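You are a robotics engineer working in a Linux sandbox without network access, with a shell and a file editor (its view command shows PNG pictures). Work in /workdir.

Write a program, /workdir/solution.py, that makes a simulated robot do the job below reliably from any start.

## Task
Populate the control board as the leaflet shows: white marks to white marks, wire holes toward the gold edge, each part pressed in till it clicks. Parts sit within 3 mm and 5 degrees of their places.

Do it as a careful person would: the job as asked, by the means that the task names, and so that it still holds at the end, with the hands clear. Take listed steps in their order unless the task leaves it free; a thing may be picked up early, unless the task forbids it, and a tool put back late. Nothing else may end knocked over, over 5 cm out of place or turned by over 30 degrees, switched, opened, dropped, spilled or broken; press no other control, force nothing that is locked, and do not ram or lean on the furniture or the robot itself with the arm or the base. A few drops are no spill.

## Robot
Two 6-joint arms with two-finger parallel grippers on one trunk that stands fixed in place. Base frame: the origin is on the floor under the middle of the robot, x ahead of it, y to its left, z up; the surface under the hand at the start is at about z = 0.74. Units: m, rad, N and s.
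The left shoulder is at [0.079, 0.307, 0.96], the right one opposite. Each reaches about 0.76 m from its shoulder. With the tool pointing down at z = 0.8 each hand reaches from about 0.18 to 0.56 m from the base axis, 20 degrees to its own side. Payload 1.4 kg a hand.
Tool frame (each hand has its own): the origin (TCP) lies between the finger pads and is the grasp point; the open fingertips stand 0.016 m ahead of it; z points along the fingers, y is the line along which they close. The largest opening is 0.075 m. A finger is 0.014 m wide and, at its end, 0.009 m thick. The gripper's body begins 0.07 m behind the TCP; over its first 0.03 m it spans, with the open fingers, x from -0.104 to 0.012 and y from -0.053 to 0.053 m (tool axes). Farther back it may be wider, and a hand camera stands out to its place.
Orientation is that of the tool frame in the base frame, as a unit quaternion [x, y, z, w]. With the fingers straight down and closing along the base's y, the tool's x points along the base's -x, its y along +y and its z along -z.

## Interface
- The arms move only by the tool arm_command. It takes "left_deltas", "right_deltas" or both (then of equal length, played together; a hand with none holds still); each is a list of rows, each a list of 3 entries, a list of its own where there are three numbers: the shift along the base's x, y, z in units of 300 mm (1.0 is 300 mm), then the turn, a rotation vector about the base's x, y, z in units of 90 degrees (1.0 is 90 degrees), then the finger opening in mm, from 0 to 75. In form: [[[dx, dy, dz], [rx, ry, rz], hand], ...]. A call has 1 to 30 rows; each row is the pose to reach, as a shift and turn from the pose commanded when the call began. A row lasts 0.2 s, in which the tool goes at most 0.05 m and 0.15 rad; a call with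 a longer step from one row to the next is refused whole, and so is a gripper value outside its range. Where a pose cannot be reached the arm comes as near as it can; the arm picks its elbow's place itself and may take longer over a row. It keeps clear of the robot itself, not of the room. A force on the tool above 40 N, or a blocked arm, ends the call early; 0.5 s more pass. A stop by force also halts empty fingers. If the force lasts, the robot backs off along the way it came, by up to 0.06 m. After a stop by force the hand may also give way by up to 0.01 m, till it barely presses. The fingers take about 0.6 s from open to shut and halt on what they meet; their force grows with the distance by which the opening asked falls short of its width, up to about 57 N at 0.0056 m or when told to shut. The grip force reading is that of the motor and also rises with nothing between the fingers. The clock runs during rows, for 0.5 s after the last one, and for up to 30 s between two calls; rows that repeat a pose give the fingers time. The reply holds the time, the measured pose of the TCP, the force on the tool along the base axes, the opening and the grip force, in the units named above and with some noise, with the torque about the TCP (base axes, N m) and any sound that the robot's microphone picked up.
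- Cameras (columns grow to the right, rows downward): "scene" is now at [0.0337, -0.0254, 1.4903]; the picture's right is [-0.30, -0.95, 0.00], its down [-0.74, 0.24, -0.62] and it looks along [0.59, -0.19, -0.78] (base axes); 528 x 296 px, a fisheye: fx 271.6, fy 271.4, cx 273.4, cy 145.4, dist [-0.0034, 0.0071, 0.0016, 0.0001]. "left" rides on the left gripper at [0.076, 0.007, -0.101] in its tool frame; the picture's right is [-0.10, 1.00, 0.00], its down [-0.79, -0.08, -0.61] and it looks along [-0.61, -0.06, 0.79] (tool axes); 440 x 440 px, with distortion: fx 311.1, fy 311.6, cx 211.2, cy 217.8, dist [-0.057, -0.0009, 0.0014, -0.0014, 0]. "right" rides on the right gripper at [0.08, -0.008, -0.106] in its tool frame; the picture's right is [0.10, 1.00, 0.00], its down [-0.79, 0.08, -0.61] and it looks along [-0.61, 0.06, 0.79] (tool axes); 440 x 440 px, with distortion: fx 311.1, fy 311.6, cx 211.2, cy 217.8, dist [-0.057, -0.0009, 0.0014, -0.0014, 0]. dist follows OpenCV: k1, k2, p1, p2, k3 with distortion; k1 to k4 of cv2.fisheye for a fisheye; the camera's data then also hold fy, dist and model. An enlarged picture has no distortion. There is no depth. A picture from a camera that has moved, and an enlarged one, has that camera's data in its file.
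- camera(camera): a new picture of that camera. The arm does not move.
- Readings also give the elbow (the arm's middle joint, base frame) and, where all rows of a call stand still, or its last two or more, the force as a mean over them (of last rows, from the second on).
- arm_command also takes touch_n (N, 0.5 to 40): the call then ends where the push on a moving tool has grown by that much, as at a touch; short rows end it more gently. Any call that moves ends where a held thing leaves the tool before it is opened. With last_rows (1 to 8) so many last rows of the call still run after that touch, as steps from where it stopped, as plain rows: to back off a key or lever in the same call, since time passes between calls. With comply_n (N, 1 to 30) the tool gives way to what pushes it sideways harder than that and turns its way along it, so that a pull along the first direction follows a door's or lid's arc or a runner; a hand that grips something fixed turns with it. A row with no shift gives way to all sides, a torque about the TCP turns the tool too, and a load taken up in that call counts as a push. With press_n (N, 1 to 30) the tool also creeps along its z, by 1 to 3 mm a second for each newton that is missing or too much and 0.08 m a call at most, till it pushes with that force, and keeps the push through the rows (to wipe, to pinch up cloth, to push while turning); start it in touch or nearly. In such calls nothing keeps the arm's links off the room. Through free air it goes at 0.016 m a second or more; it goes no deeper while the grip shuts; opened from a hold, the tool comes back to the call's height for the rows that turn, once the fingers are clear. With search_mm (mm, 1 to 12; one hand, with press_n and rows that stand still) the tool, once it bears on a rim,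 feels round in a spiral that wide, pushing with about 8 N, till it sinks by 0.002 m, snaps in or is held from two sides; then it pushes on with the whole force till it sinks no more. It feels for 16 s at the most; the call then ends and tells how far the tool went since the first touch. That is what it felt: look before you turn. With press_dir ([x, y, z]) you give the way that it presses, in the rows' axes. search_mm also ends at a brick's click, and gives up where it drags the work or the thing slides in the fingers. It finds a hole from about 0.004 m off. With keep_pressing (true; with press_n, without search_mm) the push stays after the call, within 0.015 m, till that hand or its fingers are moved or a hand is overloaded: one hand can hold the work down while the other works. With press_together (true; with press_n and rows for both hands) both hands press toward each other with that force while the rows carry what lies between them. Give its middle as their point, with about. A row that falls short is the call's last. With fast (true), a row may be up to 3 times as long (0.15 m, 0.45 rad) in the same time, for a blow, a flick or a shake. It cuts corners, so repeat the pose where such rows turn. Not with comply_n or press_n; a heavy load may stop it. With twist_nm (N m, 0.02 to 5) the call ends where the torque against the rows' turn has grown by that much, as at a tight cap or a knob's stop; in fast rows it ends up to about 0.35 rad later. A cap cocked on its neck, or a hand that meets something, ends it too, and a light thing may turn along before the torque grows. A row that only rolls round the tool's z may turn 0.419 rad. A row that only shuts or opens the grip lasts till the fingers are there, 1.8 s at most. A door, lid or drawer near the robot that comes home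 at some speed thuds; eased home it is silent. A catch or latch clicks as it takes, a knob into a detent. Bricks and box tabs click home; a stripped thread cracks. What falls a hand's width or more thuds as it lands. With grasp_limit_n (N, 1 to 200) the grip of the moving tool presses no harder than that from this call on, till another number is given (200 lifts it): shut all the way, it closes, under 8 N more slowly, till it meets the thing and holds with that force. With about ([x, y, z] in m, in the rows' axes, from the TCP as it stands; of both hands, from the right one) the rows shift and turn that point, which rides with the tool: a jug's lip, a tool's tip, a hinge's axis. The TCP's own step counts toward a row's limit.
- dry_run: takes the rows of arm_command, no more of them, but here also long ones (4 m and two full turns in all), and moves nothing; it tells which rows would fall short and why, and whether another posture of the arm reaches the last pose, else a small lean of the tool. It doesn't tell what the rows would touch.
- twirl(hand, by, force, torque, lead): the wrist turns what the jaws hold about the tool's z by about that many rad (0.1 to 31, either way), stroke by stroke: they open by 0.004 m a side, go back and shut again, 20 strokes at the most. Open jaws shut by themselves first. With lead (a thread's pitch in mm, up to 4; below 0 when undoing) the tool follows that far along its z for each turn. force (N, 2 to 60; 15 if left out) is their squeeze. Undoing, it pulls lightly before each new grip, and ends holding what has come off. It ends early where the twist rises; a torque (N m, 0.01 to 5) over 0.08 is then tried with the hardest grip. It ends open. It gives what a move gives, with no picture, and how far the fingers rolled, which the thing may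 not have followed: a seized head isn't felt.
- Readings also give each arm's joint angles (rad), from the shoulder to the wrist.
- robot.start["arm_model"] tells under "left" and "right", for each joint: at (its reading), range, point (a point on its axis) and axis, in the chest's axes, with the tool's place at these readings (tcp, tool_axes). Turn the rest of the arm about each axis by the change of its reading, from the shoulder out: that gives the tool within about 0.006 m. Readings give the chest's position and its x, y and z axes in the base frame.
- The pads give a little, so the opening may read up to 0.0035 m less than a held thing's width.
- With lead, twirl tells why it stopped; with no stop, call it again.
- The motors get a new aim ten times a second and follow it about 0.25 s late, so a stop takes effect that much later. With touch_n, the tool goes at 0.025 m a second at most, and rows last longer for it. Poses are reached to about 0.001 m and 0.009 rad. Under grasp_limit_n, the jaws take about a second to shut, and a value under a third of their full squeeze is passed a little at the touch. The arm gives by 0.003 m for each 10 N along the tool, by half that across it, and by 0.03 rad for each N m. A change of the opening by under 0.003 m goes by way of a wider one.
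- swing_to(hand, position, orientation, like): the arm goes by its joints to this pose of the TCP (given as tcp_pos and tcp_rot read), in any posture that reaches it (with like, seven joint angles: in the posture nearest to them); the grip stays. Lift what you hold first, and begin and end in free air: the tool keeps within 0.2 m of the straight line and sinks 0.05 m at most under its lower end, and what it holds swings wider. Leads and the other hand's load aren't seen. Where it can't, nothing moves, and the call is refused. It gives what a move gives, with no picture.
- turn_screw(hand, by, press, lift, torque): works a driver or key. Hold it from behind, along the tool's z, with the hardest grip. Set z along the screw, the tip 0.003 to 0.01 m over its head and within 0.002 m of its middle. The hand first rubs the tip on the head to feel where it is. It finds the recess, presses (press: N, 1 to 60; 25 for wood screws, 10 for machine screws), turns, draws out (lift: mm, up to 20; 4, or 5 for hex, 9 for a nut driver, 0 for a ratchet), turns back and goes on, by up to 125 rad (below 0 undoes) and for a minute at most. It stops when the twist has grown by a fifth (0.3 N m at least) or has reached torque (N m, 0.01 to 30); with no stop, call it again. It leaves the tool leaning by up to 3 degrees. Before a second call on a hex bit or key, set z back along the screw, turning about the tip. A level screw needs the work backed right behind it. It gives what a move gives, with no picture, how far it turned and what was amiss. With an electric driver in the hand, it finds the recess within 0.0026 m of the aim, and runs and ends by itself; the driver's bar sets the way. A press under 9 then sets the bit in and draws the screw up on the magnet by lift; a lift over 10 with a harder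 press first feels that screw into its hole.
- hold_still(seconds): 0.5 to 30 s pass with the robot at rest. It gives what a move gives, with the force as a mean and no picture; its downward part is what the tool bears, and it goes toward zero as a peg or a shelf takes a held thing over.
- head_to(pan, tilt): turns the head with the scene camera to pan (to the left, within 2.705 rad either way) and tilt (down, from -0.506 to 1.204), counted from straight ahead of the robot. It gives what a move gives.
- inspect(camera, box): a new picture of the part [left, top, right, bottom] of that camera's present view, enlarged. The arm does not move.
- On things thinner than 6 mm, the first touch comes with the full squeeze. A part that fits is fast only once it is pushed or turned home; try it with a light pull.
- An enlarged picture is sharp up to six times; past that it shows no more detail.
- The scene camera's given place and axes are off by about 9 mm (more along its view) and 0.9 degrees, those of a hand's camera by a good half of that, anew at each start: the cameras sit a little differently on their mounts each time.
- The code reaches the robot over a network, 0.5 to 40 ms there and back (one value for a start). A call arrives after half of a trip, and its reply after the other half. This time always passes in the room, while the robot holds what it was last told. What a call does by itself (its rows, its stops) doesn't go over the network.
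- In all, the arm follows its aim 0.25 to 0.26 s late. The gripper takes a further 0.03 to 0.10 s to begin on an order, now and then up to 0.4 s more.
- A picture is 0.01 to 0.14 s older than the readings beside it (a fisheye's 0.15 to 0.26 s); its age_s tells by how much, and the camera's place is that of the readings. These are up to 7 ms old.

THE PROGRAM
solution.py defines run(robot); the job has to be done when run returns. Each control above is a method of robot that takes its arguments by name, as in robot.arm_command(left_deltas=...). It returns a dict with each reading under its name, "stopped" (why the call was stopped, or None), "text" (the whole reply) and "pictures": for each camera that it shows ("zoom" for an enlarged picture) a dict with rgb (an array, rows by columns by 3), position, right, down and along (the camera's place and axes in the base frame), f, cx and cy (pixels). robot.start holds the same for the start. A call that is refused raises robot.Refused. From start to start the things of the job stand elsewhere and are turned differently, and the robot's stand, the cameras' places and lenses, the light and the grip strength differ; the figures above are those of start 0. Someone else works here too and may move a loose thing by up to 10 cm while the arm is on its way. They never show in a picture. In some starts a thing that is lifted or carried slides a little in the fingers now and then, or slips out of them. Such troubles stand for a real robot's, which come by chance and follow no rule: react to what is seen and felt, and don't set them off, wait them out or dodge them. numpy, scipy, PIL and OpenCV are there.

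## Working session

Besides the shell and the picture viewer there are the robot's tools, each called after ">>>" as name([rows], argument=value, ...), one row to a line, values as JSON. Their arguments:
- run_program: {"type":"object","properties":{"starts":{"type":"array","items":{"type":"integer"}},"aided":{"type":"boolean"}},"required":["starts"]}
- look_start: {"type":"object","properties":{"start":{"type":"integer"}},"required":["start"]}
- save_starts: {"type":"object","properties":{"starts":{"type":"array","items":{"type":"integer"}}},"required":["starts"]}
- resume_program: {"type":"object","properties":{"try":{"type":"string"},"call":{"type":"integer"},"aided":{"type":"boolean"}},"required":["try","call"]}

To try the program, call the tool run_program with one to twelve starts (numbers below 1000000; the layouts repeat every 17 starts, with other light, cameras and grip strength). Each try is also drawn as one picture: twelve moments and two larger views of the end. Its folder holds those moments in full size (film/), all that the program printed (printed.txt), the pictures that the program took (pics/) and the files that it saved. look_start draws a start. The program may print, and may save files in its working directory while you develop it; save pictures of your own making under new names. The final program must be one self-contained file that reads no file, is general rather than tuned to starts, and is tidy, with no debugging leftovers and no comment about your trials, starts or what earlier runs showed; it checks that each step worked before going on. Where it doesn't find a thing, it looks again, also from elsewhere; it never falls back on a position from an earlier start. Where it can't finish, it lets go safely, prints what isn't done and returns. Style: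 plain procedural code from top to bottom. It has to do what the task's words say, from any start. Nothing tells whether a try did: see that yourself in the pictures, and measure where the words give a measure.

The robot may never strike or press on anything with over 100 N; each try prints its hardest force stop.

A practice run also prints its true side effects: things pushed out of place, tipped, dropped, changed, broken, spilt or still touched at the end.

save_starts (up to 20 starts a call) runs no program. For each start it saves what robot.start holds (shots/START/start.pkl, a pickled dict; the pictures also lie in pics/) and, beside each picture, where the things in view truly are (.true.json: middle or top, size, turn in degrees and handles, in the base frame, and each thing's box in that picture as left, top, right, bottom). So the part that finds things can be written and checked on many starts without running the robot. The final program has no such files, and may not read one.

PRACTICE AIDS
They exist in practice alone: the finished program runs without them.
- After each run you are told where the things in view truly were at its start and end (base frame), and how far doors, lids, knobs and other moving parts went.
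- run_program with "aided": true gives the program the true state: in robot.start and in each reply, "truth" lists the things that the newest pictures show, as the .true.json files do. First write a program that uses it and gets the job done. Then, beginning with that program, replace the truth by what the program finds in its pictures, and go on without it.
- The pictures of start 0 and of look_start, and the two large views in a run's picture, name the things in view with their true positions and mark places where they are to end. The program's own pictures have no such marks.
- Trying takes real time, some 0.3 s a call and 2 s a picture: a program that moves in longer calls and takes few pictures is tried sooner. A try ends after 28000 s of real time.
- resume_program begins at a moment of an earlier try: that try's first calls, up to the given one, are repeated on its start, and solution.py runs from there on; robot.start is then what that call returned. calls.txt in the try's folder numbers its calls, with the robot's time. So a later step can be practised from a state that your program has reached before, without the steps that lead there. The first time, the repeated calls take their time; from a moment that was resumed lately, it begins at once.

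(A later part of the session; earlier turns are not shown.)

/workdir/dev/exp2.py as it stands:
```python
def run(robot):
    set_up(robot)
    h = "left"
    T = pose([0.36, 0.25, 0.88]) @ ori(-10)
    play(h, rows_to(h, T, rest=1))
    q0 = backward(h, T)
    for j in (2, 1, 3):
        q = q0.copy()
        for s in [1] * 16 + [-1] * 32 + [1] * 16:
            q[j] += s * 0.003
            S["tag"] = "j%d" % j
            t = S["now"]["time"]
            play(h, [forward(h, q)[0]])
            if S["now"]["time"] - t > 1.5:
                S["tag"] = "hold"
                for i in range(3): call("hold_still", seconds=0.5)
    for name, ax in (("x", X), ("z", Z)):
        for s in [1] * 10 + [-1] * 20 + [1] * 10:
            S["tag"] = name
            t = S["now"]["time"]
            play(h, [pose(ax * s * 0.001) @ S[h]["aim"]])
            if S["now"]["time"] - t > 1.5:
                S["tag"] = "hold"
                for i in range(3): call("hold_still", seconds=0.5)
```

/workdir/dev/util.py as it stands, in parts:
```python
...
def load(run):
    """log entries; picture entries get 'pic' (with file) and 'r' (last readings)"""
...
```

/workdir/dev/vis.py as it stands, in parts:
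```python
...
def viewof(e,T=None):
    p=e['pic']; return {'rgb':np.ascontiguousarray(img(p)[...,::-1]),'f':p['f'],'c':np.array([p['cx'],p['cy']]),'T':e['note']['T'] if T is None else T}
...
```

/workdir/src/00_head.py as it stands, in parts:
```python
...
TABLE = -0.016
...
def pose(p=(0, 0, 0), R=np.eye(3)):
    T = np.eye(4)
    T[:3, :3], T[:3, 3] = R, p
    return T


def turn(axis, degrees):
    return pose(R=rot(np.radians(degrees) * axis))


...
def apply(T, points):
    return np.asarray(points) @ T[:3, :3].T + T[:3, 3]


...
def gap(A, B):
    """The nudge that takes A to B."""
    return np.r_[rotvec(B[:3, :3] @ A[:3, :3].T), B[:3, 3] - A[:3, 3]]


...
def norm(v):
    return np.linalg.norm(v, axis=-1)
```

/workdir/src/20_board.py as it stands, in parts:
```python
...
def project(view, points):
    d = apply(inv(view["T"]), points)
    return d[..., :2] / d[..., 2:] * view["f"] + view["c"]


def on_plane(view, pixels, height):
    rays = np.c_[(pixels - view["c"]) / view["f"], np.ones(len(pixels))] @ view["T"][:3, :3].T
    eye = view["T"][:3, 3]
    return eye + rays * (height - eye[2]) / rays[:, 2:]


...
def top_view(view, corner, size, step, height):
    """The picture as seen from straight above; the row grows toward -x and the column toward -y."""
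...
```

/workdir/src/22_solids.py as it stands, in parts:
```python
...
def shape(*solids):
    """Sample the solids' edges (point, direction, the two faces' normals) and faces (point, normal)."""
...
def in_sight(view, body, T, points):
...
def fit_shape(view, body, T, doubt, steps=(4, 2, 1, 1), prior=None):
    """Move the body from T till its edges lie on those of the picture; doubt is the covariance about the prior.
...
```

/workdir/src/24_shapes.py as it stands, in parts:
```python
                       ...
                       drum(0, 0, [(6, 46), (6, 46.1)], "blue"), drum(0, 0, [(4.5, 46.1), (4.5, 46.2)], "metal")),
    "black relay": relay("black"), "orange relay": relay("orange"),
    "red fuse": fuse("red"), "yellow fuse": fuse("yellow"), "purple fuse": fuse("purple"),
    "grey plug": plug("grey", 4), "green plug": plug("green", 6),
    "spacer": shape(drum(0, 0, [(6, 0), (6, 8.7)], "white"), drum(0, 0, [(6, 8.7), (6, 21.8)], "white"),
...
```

```bash
cd /workdir && cat dev/util.py dev/show.py dev/vis.py dev/plot.py dev/surv0.py dev/exp4.py; ls runs; python3 -c "
import pickle,numpy as np
np.set_printoptions(precision=3,suppress=True,linewidth=200)
d=pickle.load(open('tmp/surv.pkl','rb'))
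print(d.keys())
s=d[0]
print(s.keys())
for t in s['things']: print(t)
for v in s['views']: print({k:(v[k].shape if k=='rgb' else v[k]) for k in v if k in('rgb','f','cx','cy')}, v.keys())
print(s['B'])
"
```

```text
import sys,glob,pickle,json,os
import numpy as np,cv2
from scipy.spatial.transform import Rotation as Rot
sys.path.insert(0,'/workdir/dev')
from mont import mont
np.set_printoptions(precision=4,suppress=True,linewidth=200)
def rv(v): return Rot.from_rotvec(v).as_matrix()
def lg(R): return Rot.from_matrix(R).as_rotvec()
def load(run):
    """log entries; picture entries get 'pic' (with file) and 'r' (last readings)"""
    d=glob.glob('/workdir/runs/'+run)[0]
    L=pickle.load(open(d+'/log.pkl','rb'))
    fs=[f for f in sorted(glob.glob(d+'/pics/*.png'),key=lambda f:int(os.path.basename(f).split('_')[0])) if not os.path.basename(f).startswith('000_')]
    i=0;r=L['start']
    for e in L['log']:
        if 'left_tcp_pos' in e: r=e
        e['r']=r
        for c,p in e['pics'].items():
            e['pic']=dict(p,file=fs[i]);i+=1
    assert i==len(fs),(i,len(fs))
    return L
def img(p): return cv2.imread(p['file'])
def camof(p): return np.array([p['right'],p['down'],p['along']]).T,np.array(p['position'])
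import sys
exec(open('/workdir/dev/util.py').read())
def pick(run,tag,idx=None):
    L=load(run); E=[e for e in L['log'] if 'pic' in e and e['tag'] and tag in e['tag']]
    return [E[i] for i in idx if i<len(E)] if idx is not None else E
if __name__=='__main__':
    fs=[]
    for a in sys.argv[4:]:
        tag,_,idx=a.partition(':')
        E=pick(sys.argv[1],tag,[int(i) for i in idx.split(',')] if idx else None); print(tag,len(E))
        fs+=[e['pic']['file'] for e in E]
    mont(fs,'/workdir/tmp/a.png',int(sys.argv[2]),int(sys.argv[3]))
exec(open('/workdir/dev/util.py').read())
for f in sorted(glob.glob('/workdir/src/*.py')): exec(compile(open(f).read(),f,'exec'))
from show import pick
def viewof(e,T=None):
    p=e['pic']; return {'rgb':np.ascontiguousarray(img(p)[...,::-1]),'f':p['f'],'c':np.array([p['cx'],p['cy']]),'T':e['note']['T'] if T is None else T}
def draw(v,items,k=2,gain=1.0):
    im=cv2.resize(np.uint8(np.clip(255*(v['rgb'][...,::-1]/255.)**(1/gain),0,255)),None,fx=k,fy=k,interpolation=cv2.INTER_CUBIC)
    for i,(b,T) in enumerate(items):
        P,n,_=outline(v,b,T)
        for p in project(v,P): cv2.circle(im,tuple(np.int32(((p+0.5)*k-0.5)*16)),16*k//2,[(0,0,255),(255,0,255),(255,255,0)][i%3],-1,cv2.LINE_AA,4)
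    return im
def fit_dims(build,p,obs,free,steps=(4,2,2,1,1),doubt=None,verbose=True,sig=1.0):
    """obs: list of [view,T]; build(p)->list of solids. poses are refitted per view under doubt"""
    p=dict(p); p0=dict(p); prior=[o[1] for o in obs]
    for step in steps:
        sol=build(p); b=shape(*sol); V=np.vstack([s[0] for s in sol])
        # barycentric coordinates of the samples on vertex pairs
        E=b['edges'];pts=E[:,0]*1e3;dirs=E[:,1]; own=np.repeat(np.arange(len(sol)),[len(s[0]) for s in sol])
        ij=np.zeros((len(pts),2),int);tt=np.zeros(len(pts))
        cnt=[len(shape(s)['edges']) for s in sol]; eo=np.repeat(np.arange(len(sol)),cnt)
        for n in range(len(pts)):
            idx=np.flatnonzero(own==eo[n]);d=V[idx]-pts[n];s=d@dirs[n];on=norm(d-s[:,None]*dirs[n])<1e-3
            i=idx[on][s[on].argmin()];j=idx[on][s[on].argmax()];ij[n]=i,j;tt[n]=-s[on].min()/(s[on].max()-s[on].min())
        D=[]
        for k in free:
            dV=(np.vstack([s[0] for s in build(dict(p,**{k:p[k]+0.01}))])-V)/0.01*1e-3
            D.append(dV[ij[:,0]]*(1-tt[:,None])+dV[ij[:,1]]*tt[:,None])
        D=np.stack(D,-1); M=[]
        for v,T in obs:
            P,N,idx=outline(v,b,T)
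            if len(P)<10: M.append(None);continue
            off,st=edges_near(v,project(v,P),N,step); J=(N[:,:,None]*pixel_slopes(v,P,T[:3,3])).sum(1)
            M.append((off,st,J,np.einsum('na,nak->nk',J[:,3:]@T[:3,:3],D[idx])))
        nf=len(free);x=np.zeros(nf+6*len(obs));W=np.linalg.inv(doubt)
        for width in step*np.array([3,2.5,2,1.5,1.2,1,.8,.8]):
            H=np.zeros((len(x),)*2);g=np.zeros(len(x));H[:nf,:nf]=np.eye(nf)/sig**2;g[:nf]=-(np.array([p[k]-p0[k] for k in free])+x[:nf])/sig**2
            sc=[]
            for i,m in enumerate(M):
                sl=np.r_[:nf,nf+6*i:nf+6*i+6];H[np.ix_(sl[nf:],sl[nf:])]+=W;g[sl[nf:]]-=W@(gap(prior[i],obs[i][1])+x[sl[nf:]])
                if m is None: continue
                off,st,J,K=m;A=np.c_[K,J];miss=off-(A@x[sl])[:,None];like=st*np.exp(-.5*(miss/width)**2)
                tr=0.2*like*like.max(1,keepdims=True)/(like.sum(1,keepdims=True)+.05)/(0.8*step)**2
                H[np.ix_(sl,sl)]+=A.T@(A*tr.sum(1,keepdims=True));g[sl]+=A.T@(tr*miss).sum(1);sc.append((st*np.exp(-.5*(miss/1.5/step)**2)).max(1).mean())
            x+=np.linalg.solve(H,g)
        for k,d in zip(free,x): p[k]+=d
        for i,o in enumerate(obs): o[1]=nudge(o[1],x[nf+6*i:nf+6*i+6])
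    sd=np.sqrt(np.diag(np.linalg.inv(H)))
    if verbose: print(' '.join('%s=%.2f(%.2f)'%(k,p[k],s) for k,s in zip(free,sd)),'| n',len(obs),'score %.2f'%np.mean(sc))
    return p
import cv2,numpy as np
COL=[(0,0,220),(0,150,0),(220,0,0),(0,140,200),(180,0,180),(120,120,0),(0,0,0)]
def plots(panels,out='/workdir/tmp/a.png',w=1400,h=170,x=None):
    ims=[]
    for name,Yv in panels:
        Yv=np.array(Yv,float); Yv=Yv.reshape(len(Yv),-1)
        im=np.full((h,w,3),255,np.uint8); lo,hi=np.nanmin(Yv),np.nanmax(Yv); 
        if hi-lo<1e-9: hi=lo+1
        st=10**np.floor(np.log10((hi-lo)/3)); st*= 5 if (hi-lo)/st>15 else 2 if (hi-lo)/st>7 else 1
        fy=lambda v:int(h-8-(v-lo)/(hi-lo)*(h-16))
        xs=np.arange(len(Yv)) if x is None else np.array(x)
        fx=lambda v:int(45+(v-xs.min())/max(1e-9,xs.max()-xs.min())*(w-55))
        for v in np.arange(np.ceil(lo/st)*st,hi,st):
            cv2.line(im,(45,fy(v)),(w,fy(v)),(150,150,150) if abs(v)<1e-9 else (225,225,225),1); cv2.putText(im,'%g'%round(v,6),(2,fy(v)+4),0,0.38,(0,0,0),1)
        for k in range(Yv.shape[1]):
            P=[(fx(a),fy(b)) for a,b in zip(xs,Yv[:,k]) if np.isfinite(b)]
            if P: cv2.polylines(im,[np.array(P)],False,COL[k%7],1,cv2.LINE_AA)
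            for p in P: cv2.circle(im,p,1,COL[k%7],-1)
        cv2.putText(im,name,(50,14),0,0.5,(0,0,0),1); im[-1]=0
        ims.append(im)
    cv2.imwrite(out,np.vstack(ims))
exec(open('/workdir/dev/vis.py').read())
LAY=pickle.load(open('/workdir/tmp/layouts.pkl','rb'))
OUT={}
for s in range(17):
    L=load(('005' if s<9 else '006')+'_start%d'%s); E=[e for e in L['log'] if 'pic' in e and e['name']=='inspect']
    B=pose([-LAY[s]['board'][0],-LAY[s]['board'][1],-0.756])
    v=viewof(E[0],B@given_pose(E[0]['pic']))
    f=register(v,spread(0.03,0.03),0.04)
    corr=f[0]['T']@inv(given_pose(E[0]['pic']))
    OUT[s]=dict(views=[dict(pic=e['pic'],T=corr@given_pose(e['pic'])) for e in E],things=[dict(t,centre=apply(B,t['centre'])) for t in LAY[s]['things']],B=B)
    print(s,len(E),np.sqrt(np.diag(f[1]))[3:]*1e3,[round(e['pic']['f']) for e in E])
pickle.dump(OUT,open('/workdir/tmp/surv.pkl','wb'))
ims=[]
for s in (0,9):
    acc=np.zeros((620,1200,3),np.uint8)
    for w in OUT[s]['views'][-2::-1]:
        t=top_view(viewof(w,w['T']),np.array([0.40,0.6]),(0.62,1.2),0.001,TABLE);m=cv2.erode(np.uint8(t.sum(2)>0),np.ones((5,5)))>0;acc[m]=t[m]
    ims.append(acc[...,::-1])
cv2.imwrite('/workdir/tmp/a.png',np.vstack(ims))
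def resync(h): S[h]["aim"] = forward(h, joints(h))[0]
def touch(h, T, low):
    go(h, raised(T, low + 0.04)); go(h, raised(T, low + 0.012))
    A = S[h]["aim"]
    r = call("arm_command", **{h + "_deltas": [[[0, 0, -0.004 * i / 0.3], [0, 0, 0], S[h]["opening"]] for i in range(1, 14)]}, touch_n=5)
    resync(h)
    B = tool(h); note(T=B)
    print(S["tag"], "%.1f" % ((B[2, 3] - TABLE) * 1e3), "up in tool", B[2, :3], np.array(r[h + "_ft_force"]), np.array(r[h + "_ft_torque"]), r["stopped"])
    go(h, raised(T, low + 0.05))
def run(robot):
    start_up(robot, n=10, hands=("right",))
    h = "right"
    eye = S["scene"][:3, 3]
    P = apply(S["base"], [0.36, -0.16, 1.0])
    v = (P - eye) / norm(P - eye)
    go(h, ready(h))
    # side views
    for o in (20,):
        S[h]["opening"] = o
        for name, ax in (("x", 0), ("y", 1)):
            best = None
            for a in range(0, 360, 10):
                for s in (1, -1):
                    u = np.cross(v, Y); u /= norm(u); z = rot(v * np.radians(a)) @ u
                    R = np.c_[s * v, np.cross(z, s * v), z] if ax == 0 else np.c_[np.cross(s * v, z), s * v, z]
                    T = pose(P, R)
                    if path_ok(h, T, 0.1) and (best is None or room(h, T) > best[0]): best = room(h, T), T
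            if best is None: print("none", name); continue
            go(h, best[1])
            S["tag"] = "side" + name
            for back, rad in ((0, 0.03), (0.05, 0.08), (0.09, 0.16)):
                w = zoom("scene", apply(tool(h), [0, 0, -back]), rad); note(T=inv(tool(h)) @ S["scene"] @ inv(given_pose(S["now"]["pictures"]["scene"]) if False else np.eye(4)), tool=tool(h), given=w["given"])
            S["tag"] = None
            go(h, ready(h))
    P = apply(S["base"], [0.44, -0.43, 0.74])
    go(h, pose(P + [0, 0, 0.1]) @ ori(0))
    for o in (0, 20):
        S[h]["opening"] = o
        for t in (0, 10, 20, 30, 40, 45, 50, 55, 60):
            S["tag"] = "cam %d %d" % (o, t)
            touch(h, pose(P + [0.03, 0, 0]) @ ori(0, -t), 0.016 + max(0, t - 44) * 0.0024)
    go(h, pose(P + [0, 0, 0.1]) @ ori(0))
    for t in (0, 10, 20, 30, 35, 40, 45, 50):
        S["tag"] = "body %d" % t
        touch(h, pose(P + [0, -0.03, 0]) @ turn(X, -t) @ ori(90), 0.016 + max(0, t - 36) * 0.0024)
    for o in (0, 20):
        S[h]["opening"] = o
        for t in (15, 30, 45, 55):
            S["tag"] = "side %d %d" % (o, t)
            touch(h, pose(P + [0, -0.03, 0]) @ turn(X, -t) @ ori(0), 0.026 + max(0, t - 40) * 0.001)
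002_start1
003_start15
004_start15
005_start0
005_start1
005_start2
005_start3
005_start4
005_start5
005_start6
005_start7
005_start8
006_start10
006_start11
006_start12
006_start13
006_start14
006_start15
006_start16
006_start9
007_start10
007_start13
007_start15
007_start6
008_start15
009_start15
010_start0
010_start10
011_start6
012_start23
dict_keys([0, 1, 2, 3, 4, 5, 6, 7, 8, 9, 10, 11, 12, 13, 14, 15, 16])
dict_keys(['views', 'things', 'B'])
{'name': 'long chip', 'centre': array([ 0.068,  0.168, -0.011]), 'size': [0.052, 0.016, 0.01], 'yaw': -133.0, 'tilt': 0, 'foot_top_z': [0.74, 0.75], 'box': [7, 213, 49, 241]}
{'name': 'short chip', 'centre': array([ 0.126,  0.309, -0.011]), 'size': [0.037, 0.016, 0.01], 'yaw': 51.0, 'tilt': 0, 'foot_top_z': [0.74, 0.75]}
{'name': 'round blue capacitor', 'centre': array([ 0.04 , -0.23 ,  0.011]), 'size': [0.046, 0.018, 0.018], 'yaw': -144.0, 'tilt': 90, 'foot_top_z': [0.744, 0.79]}
{'name': 'round blue capacitor', 'centre': array([ 0.04 , -0.28 ,  0.011]), 'size': [0.046, 0.018, 0.018], 'yaw': -144.0, 'tilt': 90, 'foot_top_z': [0.744, 0.79]}
{'name': 'round blue capacitor', 'centre': array([ 0.04 , -0.33 ,  0.011]), 'size': [0.046, 0.018, 0.018], 'yaw': -144.0, 'tilt': 90, 'foot_top_z': [0.744, 0.79]}
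{'name': 'black plug-in relay', 'centre': array([ 0.208,  0.266, -0.001]), 'size': [0.028, 0.021, 0.03], 'yaw': 19.0, 'tilt': 0, 'foot_top_z': [0.74, 0.769]}
{'name': 'orange plug-in relay', 'centre': array([ 0.007,  0.452, -0.001]), 'size': [0.028, 0.021, 0.03], 'yaw': -130.0, 'tilt': 0, 'foot_top_z': [0.74, 0.769], 'box': [215, 160, 244, 194]}
{'name': 'orange plug-in relay', 'centre': array([ 0.161,  0.143, -0.001]), 'size': [0.028, 0.021, 0.03], 'yaw': -134.0, 'tilt': 0, 'foot_top_z': [0.74, 0.769], 'box': [22, 266, 49, 292]}
{'name': 'black plug-in relay', 'centre': array([-0.117,  0.081, -0.001]), 'size': [0.028, 0.021, 0.03], 'yaw': -54.0, 'tilt': 0, 'foot_top_z': [0.74, 0.769]}
{'name': 'red plug-in fuse', 'centre': array([-0.036, -0.224, -0.013]), 'size': [0.019, 0.006, 0.02], 'yaw': -169.0, 'tilt': 90, 'foot_top_z': [0.74, 0.746]}
{'name': 'yellow plug-in fuse', 'centre': array([-0.111,  0.024, -0.013]), 'size': [0.019, 0.006, 0.02], 'yaw': -101.0, 'tilt': 90, 'foot_top_z': [0.74, 0.746]}
{'name': 'purple plug-in fuse', 'centre': array([-0.113, -0.223, -0.013]), 'size': [0.019, 0.006, 0.02], 'yaw': -62.0, 'tilt': 90, 'foot_top_z': [0.74, 0.746]}
{'name': 'green terminal plug', 'centre': array([-0.019, -0.405, -0.005]), 'size': [0.032, 0.015, 0.022], 'yaw': -12.0, 'tilt': 0, 'foot_top_z': [0.74, 0.762]}
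{'name': 'grey terminal plug', 'centre': array([ 0.166, -0.208, -0.005]), 'size': [0.022, 0.015, 0.022], 'yaw': -143.0, 'tilt': 0, 'foot_top_z': [0.74, 0.762]}
{'name': 'white spacer', 'centre': array([-0.04 , -0.184, -0.002]), 'size': [0.012, 0.012, 0.029], 'yaw': -135.0, 'tilt': 0, 'foot_top_z': [0.74, 0.769]}
{'name': 'display module', 'centre': array([ 0.031,  0.248, -0.011]), 'size': [0.1, 0.032, 0.011], 'yaw': 164.0, 'tilt': 0, 'foot_top_z': [0.74, 0.751], 'box': [59, 163, 89, 230]}
{'name': 'white spacer', 'centre': array([ 0.206, -0.036, -0.002]), 'size': [0.012, 0.012, 0.029], 'yaw': 139.0, 'tilt': 0, 'foot_top_z': [0.74, 0.769]}
{} dict_keys(['pic', 'T'])
{} dict_keys(['pic', 'T'])
{} dict_keys(['pic', 'T'])
{} dict_keys(['pic', 'T'])
{} dict_keys(['pic', 'T'])
{} dict_keys(['pic', 'T'])
{} dict_keys(['pic', 'T'])
{} dict_keys(['pic', 'T'])
{} dict_keys(['pic', 'T'])
{} dict_keys(['pic', 'T'])
[[ 1.     0.     0.    -0.39 ]
 [ 0.     1.     0.     0.03 ]
 [ 0.     0.     1.    -0.756]
 [ 0.     0.     0.     1.   ]]
```

View /workdir/tmp/a.png

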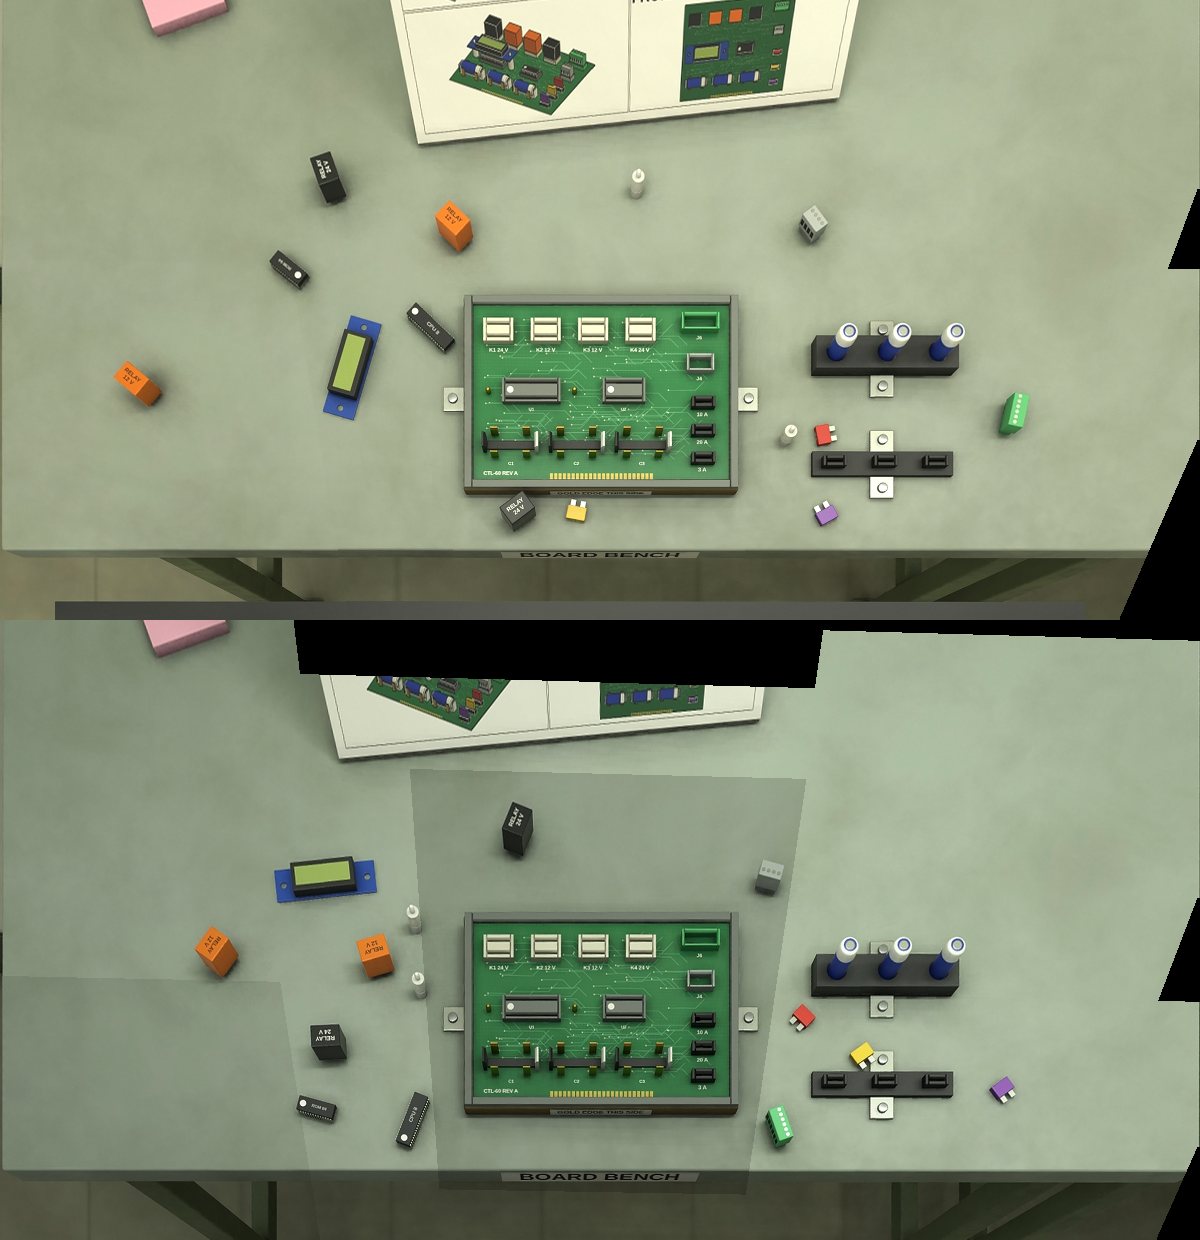

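```bash
cd /workdir && cat > dev/col1.py <<'EOF'
exec(open('/workdir/dev/vis.py').read())
SV=pickle.load(open('/workdir/tmp/surv.pkl','rb'))
for w in SV[0]['views']:
    v=viewof(w,w['T']); print(v['rgb'].shape,round(v['f']),v['c'],on_plane(v,np.array([[0,0],[v['rgb'].shape[1],v['rgb'].shape[0]]]),TABLE)[:,:2].ravel(), np.median(v['rgb'].reshape(-1,3),0))
for s in range(17):
    print(s,[tuple(np.median(viewof(w,w['T'])['rgb'].reshape(-1,3),0).astype(int).tolist()) for w in SV[s]['views'][1:9:2]])
import collections
names=collections.Counter()
ex={}
for f in glob.glob('/workdir/shots/*/pics/*.true.json'):
    d=json.load(open(f))
    for t in (d if isinstance(d,list) else d.get('things',d)):
        if isinstance(t,dict): names[t['name']]+=1; ex[t['name']]=t
print(names)
for n in ex:
    if not any(k in n for k in('fuse','relay','chip','plug','spacer','capac','display')): print(ex[n])
print(set((t['name'],t['tilt']) for s in SV for t in SV[s]['things']))
EOF
python3 dev/col1.py; grep -n "inspect\|zoom\|enlarge" dev/exp1.py dev/exp2.py dev/base0.py | head -20
```

```text
(528, 528, 3) 1314 [203.6  95.8] [ 0.2081  0.1798 -0.163  -0.1454] [144. 153. 125.]
(528, 528, 3) 1056 [849.9  12.1] [ 0.1426  0.7635 -0.2681  0.2404] [150. 152. 123.]
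(528, 528, 3) 1347 [517.2 -37.9] [ 0.098   0.3716 -0.225   0.0291] [141. 151. 125.]
(528, 528, 3) 1349 [ 14.9 -37.9] [ 0.0961  0.0444 -0.2251 -0.2295] [ 90. 141.  87.]
(528, 528, 3) 1060 [-320.    11.4] [ 0.1351 -0.2348 -0.2682 -0.5002] [169. 178. 148.]
(528, 528, 3) 1190 [815.8 343.4] [ 0.5136  0.7955 -0.0236  0.2304] [160. 168. 138.]
(528, 528, 3) 1416 [487.5 355.5] [0.4498 0.4036 0.0052 0.0111] [163. 172. 140.]
(528, 528, 3) 1418 [ 44.2 355.6] [ 0.4457  0.068   0.0041 -0.2453] [177. 186. 156.]
(528, 528, 3) 1193 [-284.9  343.6] [ 0.5009 -0.2265 -0.0264 -0.5114] [173. 183. 152.]
(528, 528, 3) 1040 [203.3 598.3] [ 1.1171  0.3159  0.1985 -0.2548] [216. 218. 183.]
0 [(150, 152, 123), (90, 141, 87), (160, 168, 138), (177, 186, 156)]
1 [(122, 121, 91), (75, 77, 60), (142, 148, 121), (146, 153, 126)]
2 [(120, 125, 102), (73, 111, 71), (128, 134, 109), (141, 149, 121)]
3 [(98, 98, 76), (70, 74, 66), (136, 145, 121), (145, 155, 128)]
4 [(99, 99, 81), (62, 66, 56), (118, 126, 110), (124, 131, 115)]
5 [(144, 157, 139), (86, 135, 97), (150, 164, 144), (163, 178, 158)]
6 [(123, 126, 101), (121, 124, 102), (128, 132, 105), (134, 138, 113)]
7 [(122, 120, 90), (79, 85, 68), (150, 157, 130), (150, 159, 131)]
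8 [(110, 112, 88), (78, 81, 64), (140, 153, 129), (140, 153, 130)]
9 [(81, 83, 65), (70, 74, 56), (137, 148, 127), (162, 176, 150)]
10 [(81, 84, 64), (56, 60, 54), (109, 119, 99), (118, 128, 107)]
11 [(114, 120, 99), (110, 119, 98), (116, 123, 101), (133, 141, 116)]
12 [(115, 121, 99), (91, 111, 85), (123, 132, 108), (134, 141, 119)]
13 [(136, 140, 117), (123, 127, 107), (144, 149, 125), (150, 155, 131)]
14 [(97, 97, 76), (64, 104, 66), (124, 132, 111), (135, 145, 122)]
15 [(116, 113, 86), (93, 97, 88), (170, 173, 146), (195, 201, 170)]
16 [(111, 114, 94), (72, 79, 72), (145, 158, 142), (143, 157, 140)]
Counter({'round blue capacitor': 150, 'black plug-in relay': 96, 'orange plug-in relay': 96, 'white spacer': 90, 'long chip': 51, 'short chip': 51, 'green terminal plug': 51, 'yellow plug-in fuse': 45, 'purple plug-in fuse': 42, 'grey terminal plug': 42, 'red plug-in fuse': 39, 'display module': 33, 'control board': 6})
{'name': 'control board', 'centre': [0.44, -0.03, 0.763], 'size': [0.25, 0.17, 0.018], 'yaw': -90.0, 'tilt': 0, 'foot_top_z': [0.754, 0.772], 'box': [44, 145, 255, 266]}
{('round blue capacitor', 90), ('orange plug-in relay', 0), ('black plug-in relay', 0), ('red plug-in fuse', 90), ('short chip', 0), ('grey terminal plug', 0), ('green terminal plug', 0), ('long chip', 0), ('display module', 0), ('yellow plug-in fuse', 95), ('white spacer', 0), ('purple plug-in fuse', 90), ('yellow plug-in fuse', 90)}
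dev/exp1.py:8:        v = zoom(h, np.array([-0.02, 0.06, 0]), 0.05)
dev/base0.py:67:def zoom_scene(pic,P,half=44):
dev/base0.py:70:    return call('inspect',camera='scene',box=[int(u-half),int(v-half),int(u-half)+2*half,int(v-half)+2*half])
```

```bash
cd /workdir && cat > dev/col2.py <<'EOF'
exec(open('/workdir/dev/vis.py').read())
SV=pickle.load(open('/workdir/tmp/surv.pkl','rb'))
NM={'round blue capacitor':'capacitor','black plug-in relay':'black relay','orange plug-in relay':'orange relay','white spacer':'spacer','green terminal plug':'green plug','grey terminal plug':'grey plug','display module':'display'}
def model_name(n): return NM.get(n,n.replace('plug-in ',''))
def middle_of(b): return (b['corners'].min(0)+b['corners'].max(0))/2
def true_pose(t,sgn):
    n=model_name(t['name']); b=SHAPES[n]
    R=turn(Z,t['yaw']+sgn*90)
    if 'fuse' in n: R=R@turn(Y,90)
    return pose(t['centre'])@R@pose(-middle_of(b))
if __name__=='__main__':
  OUT=[];ims=[]
  for s in range(17):
    V=[viewof(w,w['T']) for w in SV[s]['views'][:9]]
    for t in SV[s]['things']:
        n=model_name(t['name']); b=SHAPES[n]
        px=[project(v,t['centre']) for v in V]; k=np.argmax([min(p.min(),528-p.max()) for p in px]); v=V[k]
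        if min(px[k].min(),528-px[k].max())<30: print('edge',s,n); continue
        best=[]
        for sgn in(1,-1):
            T,_,sc=fit_shape(v,b,true_pose(t,sgn),np.diag([.001,.001,.03,.002,.002,.0003])**2,(2,1,1))
            P=apply(T,b['faces'][:,0]); N=b['faces'][:,1]@T[:3,:3].T; ray=v['T'][:3,3]-P; ok=(N*ray).sum(1)/norm(ray)>0.3; ok[ok]=in_sight(v,b,T,P[ok])
            p=np.int32(np.round(project(v,P[ok]))); c=np.float32(v['rgb'][p[:,1],p[:,0]])
            u,w=np.int32(px[k]); patch=v['rgb'][max(0,w-90):w+90,max(0,u-90):u+90].reshape(-1,3)
            tab=np.median(patch[(patch[:,1]>np.percentile(patch[:,1],40))],0)
            best.append(dict(s=s,n=n,k=k,T=T,sgn=sgn,sc=sc,c=c,tab=tab,paint=b['paints'][ok],nz=N[ok,2],d=gap(true_pose(t,sgn),T)))
        OUT.append(best)
  pickle.dump(OUT,open('/workdir/tmp/col.pkl','wb'))
  for n in SHAPES:
    B=[o for o in OUT if o[0]['n']==n]
    if not B: continue
    print(n,len(B),'score',np.mean([[x['sc'] for x in o] for o in B],0))
    for i in(0,1):
        print('   shift',np.median([o[i]['d'][3:5] for o in B],0)*1e3,np.std([o[i]['d'][3:5] for o in B],0)*1e3,{p:np.round(np.median(np.vstack([x['c'][x['paint']==p]/x['tab'] for x in(o[i] for o in B)]),0),2).tolist() for p in set(SHAPES[n]['paints'].tolist()) if any((o[i]['paint']==p).any() for o in B)})
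EOF
python3 dev/col2.py
```

```text
long chip 17 score [0.917  0.8256]
   shift [0.3983 0.0849] [0.4442 0.4183] {'any': [0.41, 0.42, 0.4], 'white': [1.58, 1.48, 1.6], 'black': [0.36, 0.35, 0.38]}
   shift [ 0.206  -0.1067] [0.8896 0.6524] {'any': [0.41, 0.42, 0.4], 'white': [0.37, 0.35, 0.38], 'black': [0.36, 0.35, 0.38]}
short chip 17 score [0.9281 0.8454]
   shift [ 0.1982 -0.0767] [0.4908 0.4447] {'any': [0.4, 0.41, 0.39], 'white': [1.58, 1.49, 1.59], 'black': [0.37, 0.35, 0.38]}
   shift [ 0.1544 -0.0987] [0.9252 0.6077] {'any': [0.42, 0.42, 0.41], 'white': [0.38, 0.36, 0.39], 'black': [0.37, 0.35, 0.38]}
capacitor 51 score [0.8608 0.8608]
   shift [ 0.2916 -0.5374] [0.386  0.3402] {'metal': [1.12, 1.09, 1.16], 'blue': [0.19, 0.25, 0.58], 'white': [1.12, 1.08, 1.15]}
   shift [ 0.2916 -0.5374] [0.3859 0.3402] {'metal': [1.14, 1.11, 1.16], 'blue': [0.19, 0.24, 0.51], 'white': [1.14, 1.09, 1.16]}
black relay 34 score [0.9347 0.9347]
   shift [ 0.0017 -0.1958] [1.011  0.6296] {'any': [0.34, 0.34, 0.34], 'black': [0.29, 0.29, 0.29]}
   shift [ 0.0017 -0.1958] [1.011  0.6296] {'any': [0.32, 0.31, 0.31], 'black': [0.29, 0.29, 0.29]}
orange relay 34 score [0.9243 0.9243]
   shift [0.4255 0.0191] [0.9768 0.7653] {'any': [0.54, 0.35, 0.28], 'orange': [0.98, 0.5, 0.26]}
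   shift [0.4255 0.0192] [0.9769 0.7654] {'any': [0.53, 0.33, 0.23], 'orange': [0.98, 0.5, 0.26]}
red fuse 17 score [0.5777 0.8805]
   shift [-0.3786  0.0821] [1.485  0.9875] {'red': [1.23, 0.51, 0.5], 'metal': [1.27, 0.41, 0.38]}
   shift [ 0.1217 -0.355 ] [0.9217 0.8479] {'red': [1.27, 0.41, 0.38], 'metal': [1.05, 0.94, 0.96]}
yellow fuse 17 score [0.5436 0.9013]
   shift [0.0152 0.0856] [1.1945 0.6764] {'yellow': [1.42, 1.18, 0.54], 'metal': [1.47, 1.21, 0.43]}
   shift [ 0.2267 -0.294 ] [0.6885 0.3984] {'yellow': [1.47, 1.21, 0.39], 'metal': [1.1, 1.07, 1.07]}
purple fuse 17 score [0.5648 0.8623]
   shift [-1.0441  0.3142] [1.4622 1.1345] {'metal': [0.85, 0.49, 1.15], 'purple': [0.86, 0.58, 1.14]}
   shift [ 0.0616 -0.4811] [1.2682 1.1299] {'metal': [0.97, 0.94, 0.99], 'purple': [0.86, 0.49, 1.16]}
grey plug 17 score [0.7595 0.6067]
   shift [-0.0482 -0.2115] [1.2934 1.568 ] {'metal': [1.1, 1.08, 1.14], 'grey': [0.68, 0.68, 0.7], 'black': [0.2, 0.2, 0.2]}
   shift [ 0.101  -0.5384] [2.7234 1.6437] {'metal': [1.16, 1.13, 1.22], 'grey': [0.81, 0.8, 0.82], 'black': [0.63, 0.63, 0.65]}
green plug 17 score [0.8145 0.6041]
   shift [ 0.1213 -0.187 ] [1.2074 0.4626] {'metal': [0.94, 1.16, 0.99], 'green': [0.51, 0.76, 0.57], 'black': [0.13, 0.21, 0.14]}
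   shift [-0.7709  0.176 ] [2.6297 1.8312] {'metal': [0.74, 1.16, 0.86], 'green': [0.63, 0.95, 0.8], 'black': [0.33, 0.59, 0.4]}
spacer 34 score [0.7939 0.7939]
   shift [ 0.3269 -0.1455] [0.5448 0.4909] {'white': [0.93, 0.89, 0.9]}
   shift [ 0.3269 -0.1455] [0.5448 0.4909] {'white': [0.92, 0.89, 0.9]}
display 11 score [0.9363 0.9363]
   shift [0.8016 0.0884] [0.4183 0.4424] {'lime': [1.02, 1.09, 0.66], 'any': [0.7, 0.72, 0.8], 'blue': [0.32, 0.46, 0.96], 'black': [0.31, 0.31, 0.3]}
   shift [0.8016 0.0884] [0.4183 0.4424] {'lime': [1.02, 1.09, 0.66], 'any': [0.68, 0.69, 0.79], 'blue': [0.32, 0.46, 0.95], 'black': [0.3, 0.31, 0.3]}
```

```bash
cd /workdir && cat > dev/col3.py <<'EOF'
exec(open('/workdir/dev/col2.py').read().split("if __name__")[0])
OUT=pickle.load(open('/workdir/tmp/col.pkl','rb'))
B=[o[1] if 'fuse' in o[0]['n'] else o[0] for o in OUT]
rows=[]
for n in('grey plug','spacer','green plug','purple fuse','short chip'):
    r=[]
    for x in [x for x in B if x['n']==n][::(2 if n=='spacer' else 1)][:12]:
        v=viewof(SV[x['s']]['views'][x['k']],SV[x['s']]['views'][x['k']]['T']); p=project(v,apply(x['T'],middle_of(SHAPES[n])))
        r.append(cv2.resize(cv2.getRectSubPix(v['rgb'][...,::-1].copy(),(72,72),tuple(p)),(130,130),interpolation=cv2.INTER_CUBIC))
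    rows.append(np.hstack(r))
cv2.imwrite('/workdir/tmp/a.png',np.vstack(rows))
def feat(c,tab):
    l=np.log((c+12)/(tab+12)); return np.c_[l.mean(1),l[:,0]-l[:,1],l[:,2]-(l[:,0]+l[:,1])/2]
for n in SHAPES:
  for p in sorted(set(SHAPES[n]['paints'].tolist())):
    F=[feat(x['c'][x['paint']==p],x['tab']) for x in B if x['n']==n]
    if not F or not sum(map(len,F)): continue
    F=np.vstack(F); print('%-13s %-7s'%(n,p),len(F),*[np.round(np.percentile(F[:,i],[5,25,50,75,95]),2) for i in range(3)])
EOF
python3 dev/col3.py
```

```text
long chip     any     1236 [-1.46 -0.97 -0.77 -0.61 -0.27] [-0.05 -0.02 -0.    0.01  0.03] [-0.13 -0.06 -0.03 -0.    0.04]
long chip     black   3256 [-1.45 -0.93 -0.89 -0.81 -0.33] [-0.    0.02  0.03  0.04  0.05] [-0.02  0.03  0.06  0.07  0.08]
long chip     white   165 [-0.19  0.37  0.41  0.45  0.51] [0.04 0.05 0.05 0.06 0.07] [0.02 0.03 0.04 0.05 0.09]
short chip    any     1073 [-1.71 -1.03 -0.8  -0.61 -0.31] [-0.06 -0.02 -0.    0.01  0.03] [-0.15 -0.06 -0.03 -0.    0.04]
short chip    black   2253 [-1.55 -0.92 -0.88 -0.8  -0.08] [-0.01  0.02  0.03  0.04  0.06] [-0.03  0.03  0.05  0.07  0.08]
short chip    white   102 [-0.15  0.37  0.41  0.44  0.5 ] [0.03 0.05 0.05 0.06 0.06] [0.02 0.02 0.03 0.05 0.13]
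capacitor     blue    7673 [-1.48 -1.15 -1.03 -0.91 -0.61] [-0.29 -0.24 -0.19 -0.02  0.04] [0.08 0.35 0.88 0.98 1.05]
capacitor     metal   765 [-0.11  0.05  0.1   0.17  0.33] [-0.01  0.01  0.02  0.03  0.03] [-0.01 -0.    0.07  0.13  0.24]
capacitor     white   3945 [-0.22 -0.01  0.1   0.27  0.43] [0.   0.03 0.04 0.05 0.05] [-0.    0.01  0.03  0.11  0.26]
black relay   any     10 [-1.17 -0.97 -0.91 -0.86 -0.64] [-0.01  0.    0.01  0.01  0.03] [-0.02 -0.   -0.    0.01  0.03]
black relay   black   8970 [-1.37 -1.26 -1.05 -0.9   0.02] [-0.02 -0.    0.02  0.04  0.05] [-0.04 -0.    0.01  0.03  0.06]
orange relay  any     18 [-0.97 -0.91 -0.88 -0.83 -0.55] [0.01 0.03 0.17 0.44 0.48] [-0.62 -0.53 -0.2   0.    0.01]
orange relay  orange  9687 [-0.87 -0.75 -0.61 -0.3  -0.12] [0.44 0.55 0.6  0.63 0.68] [-1.18 -1.04 -0.87 -0.72 -0.52]
red fuse      metal   338 [-0.48 -0.19 -0.03  0.2   0.49] [0.01 0.03 0.04 0.1  0.48] [-0.27 -0.06 -0.02  0.02  0.06]
red fuse      red     1042 [-1.25 -0.52 -0.47 -0.38 -0.12] [0.4  0.82 0.96 1.04 1.07] [-0.63 -0.58 -0.54 -0.41 -0.23]
yellow fuse   metal   341 [-0.53 -0.11  0.08  0.32  0.56] [0.01 0.02 0.04 0.05 0.12] [-0.44 -0.06 -0.    0.03  0.1 ]
yellow fuse   yellow  1018 [-0.97 -0.17 -0.09  0.    0.16] [0.07 0.17 0.19 0.2  0.21] [-1.31 -1.21 -1.02 -0.76 -0.54]
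purple fuse   metal   333 [-0.46 -0.17 -0.04  0.2   0.43] [0.01 0.02 0.03 0.07 0.38] [-0.02 -0.    0.03  0.08  0.44]
purple fuse   purple  1063 [-1.07 -0.29 -0.22 -0.15 -0.02] [0.13 0.33 0.43 0.51 0.53] [0.16 0.38 0.46 0.53 0.55]
grey plug     black   137 [-1.71 -1.54 -1.33 -0.98 -0.63] [-0.05 -0.01  0.01  0.02  0.04] [-0.07 -0.02  0.01  0.03  0.05]
grey plug     grey    2076 [-0.78 -0.53 -0.34  0.14  0.17] [-0.01  0.    0.02  0.02  0.03] [0.01 0.03 0.04 0.05 0.07]
grey plug     metal   160 [-0.12 -0.01  0.1   0.17  0.52] [0.01 0.02 0.02 0.03 0.04] [-0.02  0.01  0.03  0.06  0.07]
green plug    black   154 [-1.83 -1.66 -1.5  -1.33 -1.04] [-0.62 -0.5  -0.39 -0.24 -0.04] [-0.23 -0.14 -0.09 -0.05  0.02]
green plug    green   2986 [-1.01 -0.74 -0.48 -0.11 -0.  ] [-0.6  -0.54 -0.5  -0.41 -0.11] [-0.1  -0.07 -0.06 -0.04 -0.01]
green plug    metal   195 [-0.19 -0.12  0.01  0.32  0.64] [-0.56 -0.26 -0.14 -0.04  0.06] [-0.07 -0.05 -0.03  0.    0.07]
spacer        white   3293 [-0.46 -0.24 -0.09  0.2   0.37] [0.02 0.03 0.04 0.05 0.06] [-0.03 -0.01  0.    0.02  0.04]
display       any     139 [-0.95 -0.41 -0.28 -0.21 -0.13] [-0.24 -0.06 -0.02 -0.01 -0.  ] [0.03 0.05 0.12 0.31 0.74]
display       black   3326 [-1.65 -1.39 -1.03 -0.89 -0.66] [-0.16 -0.04  0.    0.03  0.05] [-0.28  0.02  0.07  0.19  0.61]
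display       blue    3217 [-0.93 -0.69 -0.57 -0.5  -0.4 ] [-0.35 -0.31 -0.27 -0.2  -0.07] [0.32 0.69 0.83 0.89 0.92]
display       lime    2675 [-0.13 -0.11 -0.09 -0.08 -0.02] [-0.07 -0.06 -0.06 -0.06 -0.04] [-0.45 -0.43 -0.42 -0.41 -0.27]
```

View /workdir/tmp/a.png

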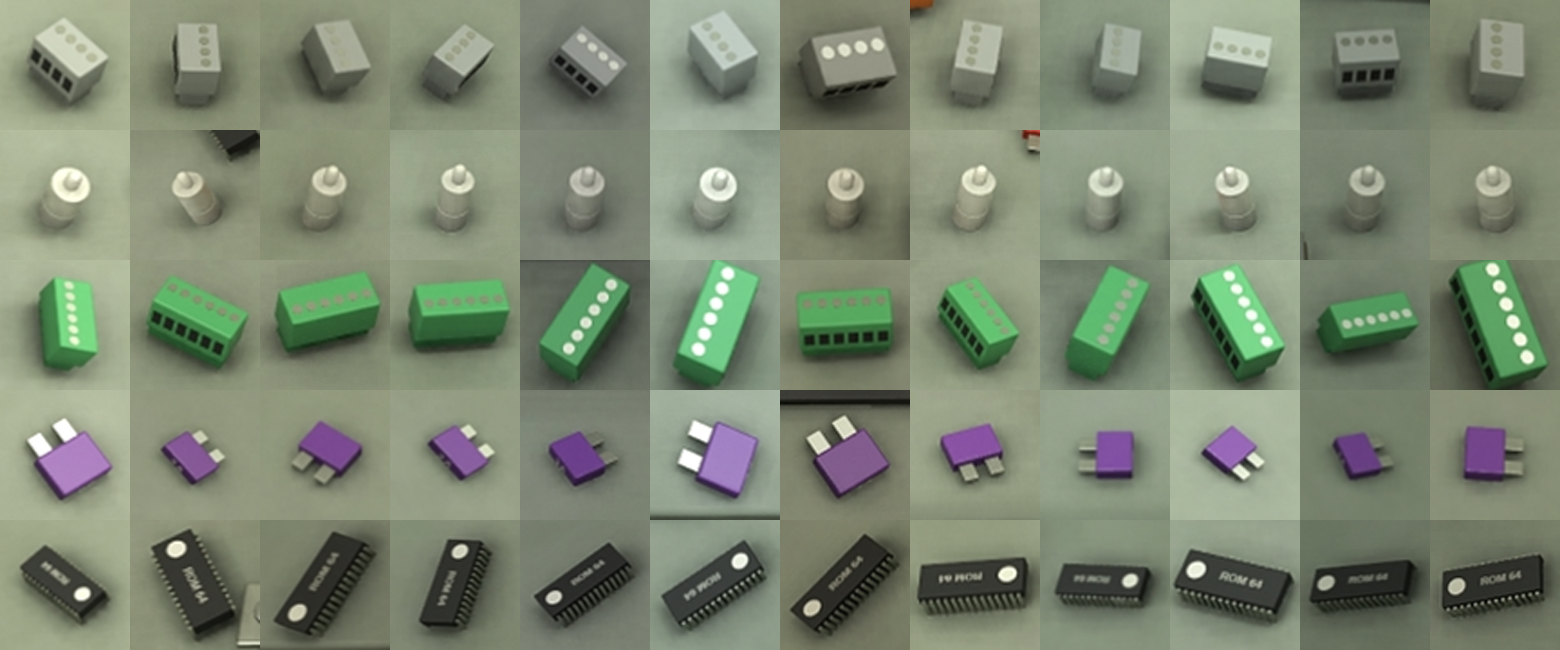

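```bash
cd /workdir && cat > dev/fur1.py <<'EOF'
exec(open('/workdir/dev/col2.py').read().split("if __name__")[0])
ims=[]
for s in range(17):
    w=SV[s]['views'][-1]; v=viewof(w,w['T'])
    acc=np.zeros((350,600,3),np.uint8)
    for w in SV[s]['views'][::-1]:
        t=top_view(viewof(w,w['T']),np.array([0.50,0.6]),(0.70,1.2),0.002,TABLE);m=cv2.erode(np.uint8(t.sum(2)>0),np.ones((3,3)))>0;acc[m]=t[m]
    acc=acc[...,::-1].copy()
    cv2.line(acc,(0,130),(600,130),(0,0,255),1); cv2.putText(acc,str(s),(5,20),0,0.7,(255,255,255),2)
    ims.append(cv2.resize(acc,(480,280),interpolation=cv2.INTER_AREA))
    print(s,-SV[s]['B'][:2,3],'max x',max(t['centre'][0] for t in SV[s]['things']).round(3),'min x',min(t['centre'][0] for t in SV[s]['things']).round(3),[tuple(np.round(t['centre'][:2],3).tolist()) for t in SV[s]['things'] if 'capac' in t['name']][0])
ims+=[ims[0]*0]*3
cv2.imwrite('/workdir/tmp/a.png',np.vstack([np.hstack(ims[i:i+4]) for i in range(0,20,4)]))
EOF
python3 dev/fur1.py
```

```text
0 [ 0.39 -0.03] max x 0.208 min x -0.117 (0.04, -0.23)
1 [0.44 0.07] max x 0.241 min x -0.121 (0.04, -0.23)
2 [0.39 0.02] max x 0.274 min x -0.127 (0.04, -0.23)
3 [0.44 0.02] max x 0.222 min x -0.092 (0.04, -0.23)
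4 [0.44 0.07] max x 0.221 min x -0.125 (0.04, -0.23)
5 [0.39 0.07] max x 0.227 min x -0.133 (0.04, -0.23)
6 [0.34 0.12] max x 0.299 min x -0.135 (0.04, -0.23)
7 [ 0.44 -0.03] max x 0.194 min x -0.117 (0.04, -0.23)
8 [0.49 0.12] max x 0.164 min x -0.117 (0.04, -0.23)
9 [ 0.49 -0.03] max x 0.175 min x -0.112 (0.04, -0.23)
10 [0.44 0.07] max x 0.208 min x -0.12 (0.04, -0.23)
11 [0.34 0.02] max x 0.234 min x -0.112 (0.04, -0.23)
12 [ 0.34 -0.08] max x 0.249 min x -0.12 (0.04, -0.23)
13 [0.39 0.12] max x 0.215 min x -0.135 (0.04, -0.23)
14 [ 0.39 -0.08] max x 0.224 min x -0.123 (0.04, -0.23)
15 [ 0.44 -0.03] max x 0.232 min x -0.134 (0.04, -0.23)
16 [ 0.44 -0.03] max x 0.207 min x -0.047 (0.04, -0.23)
```

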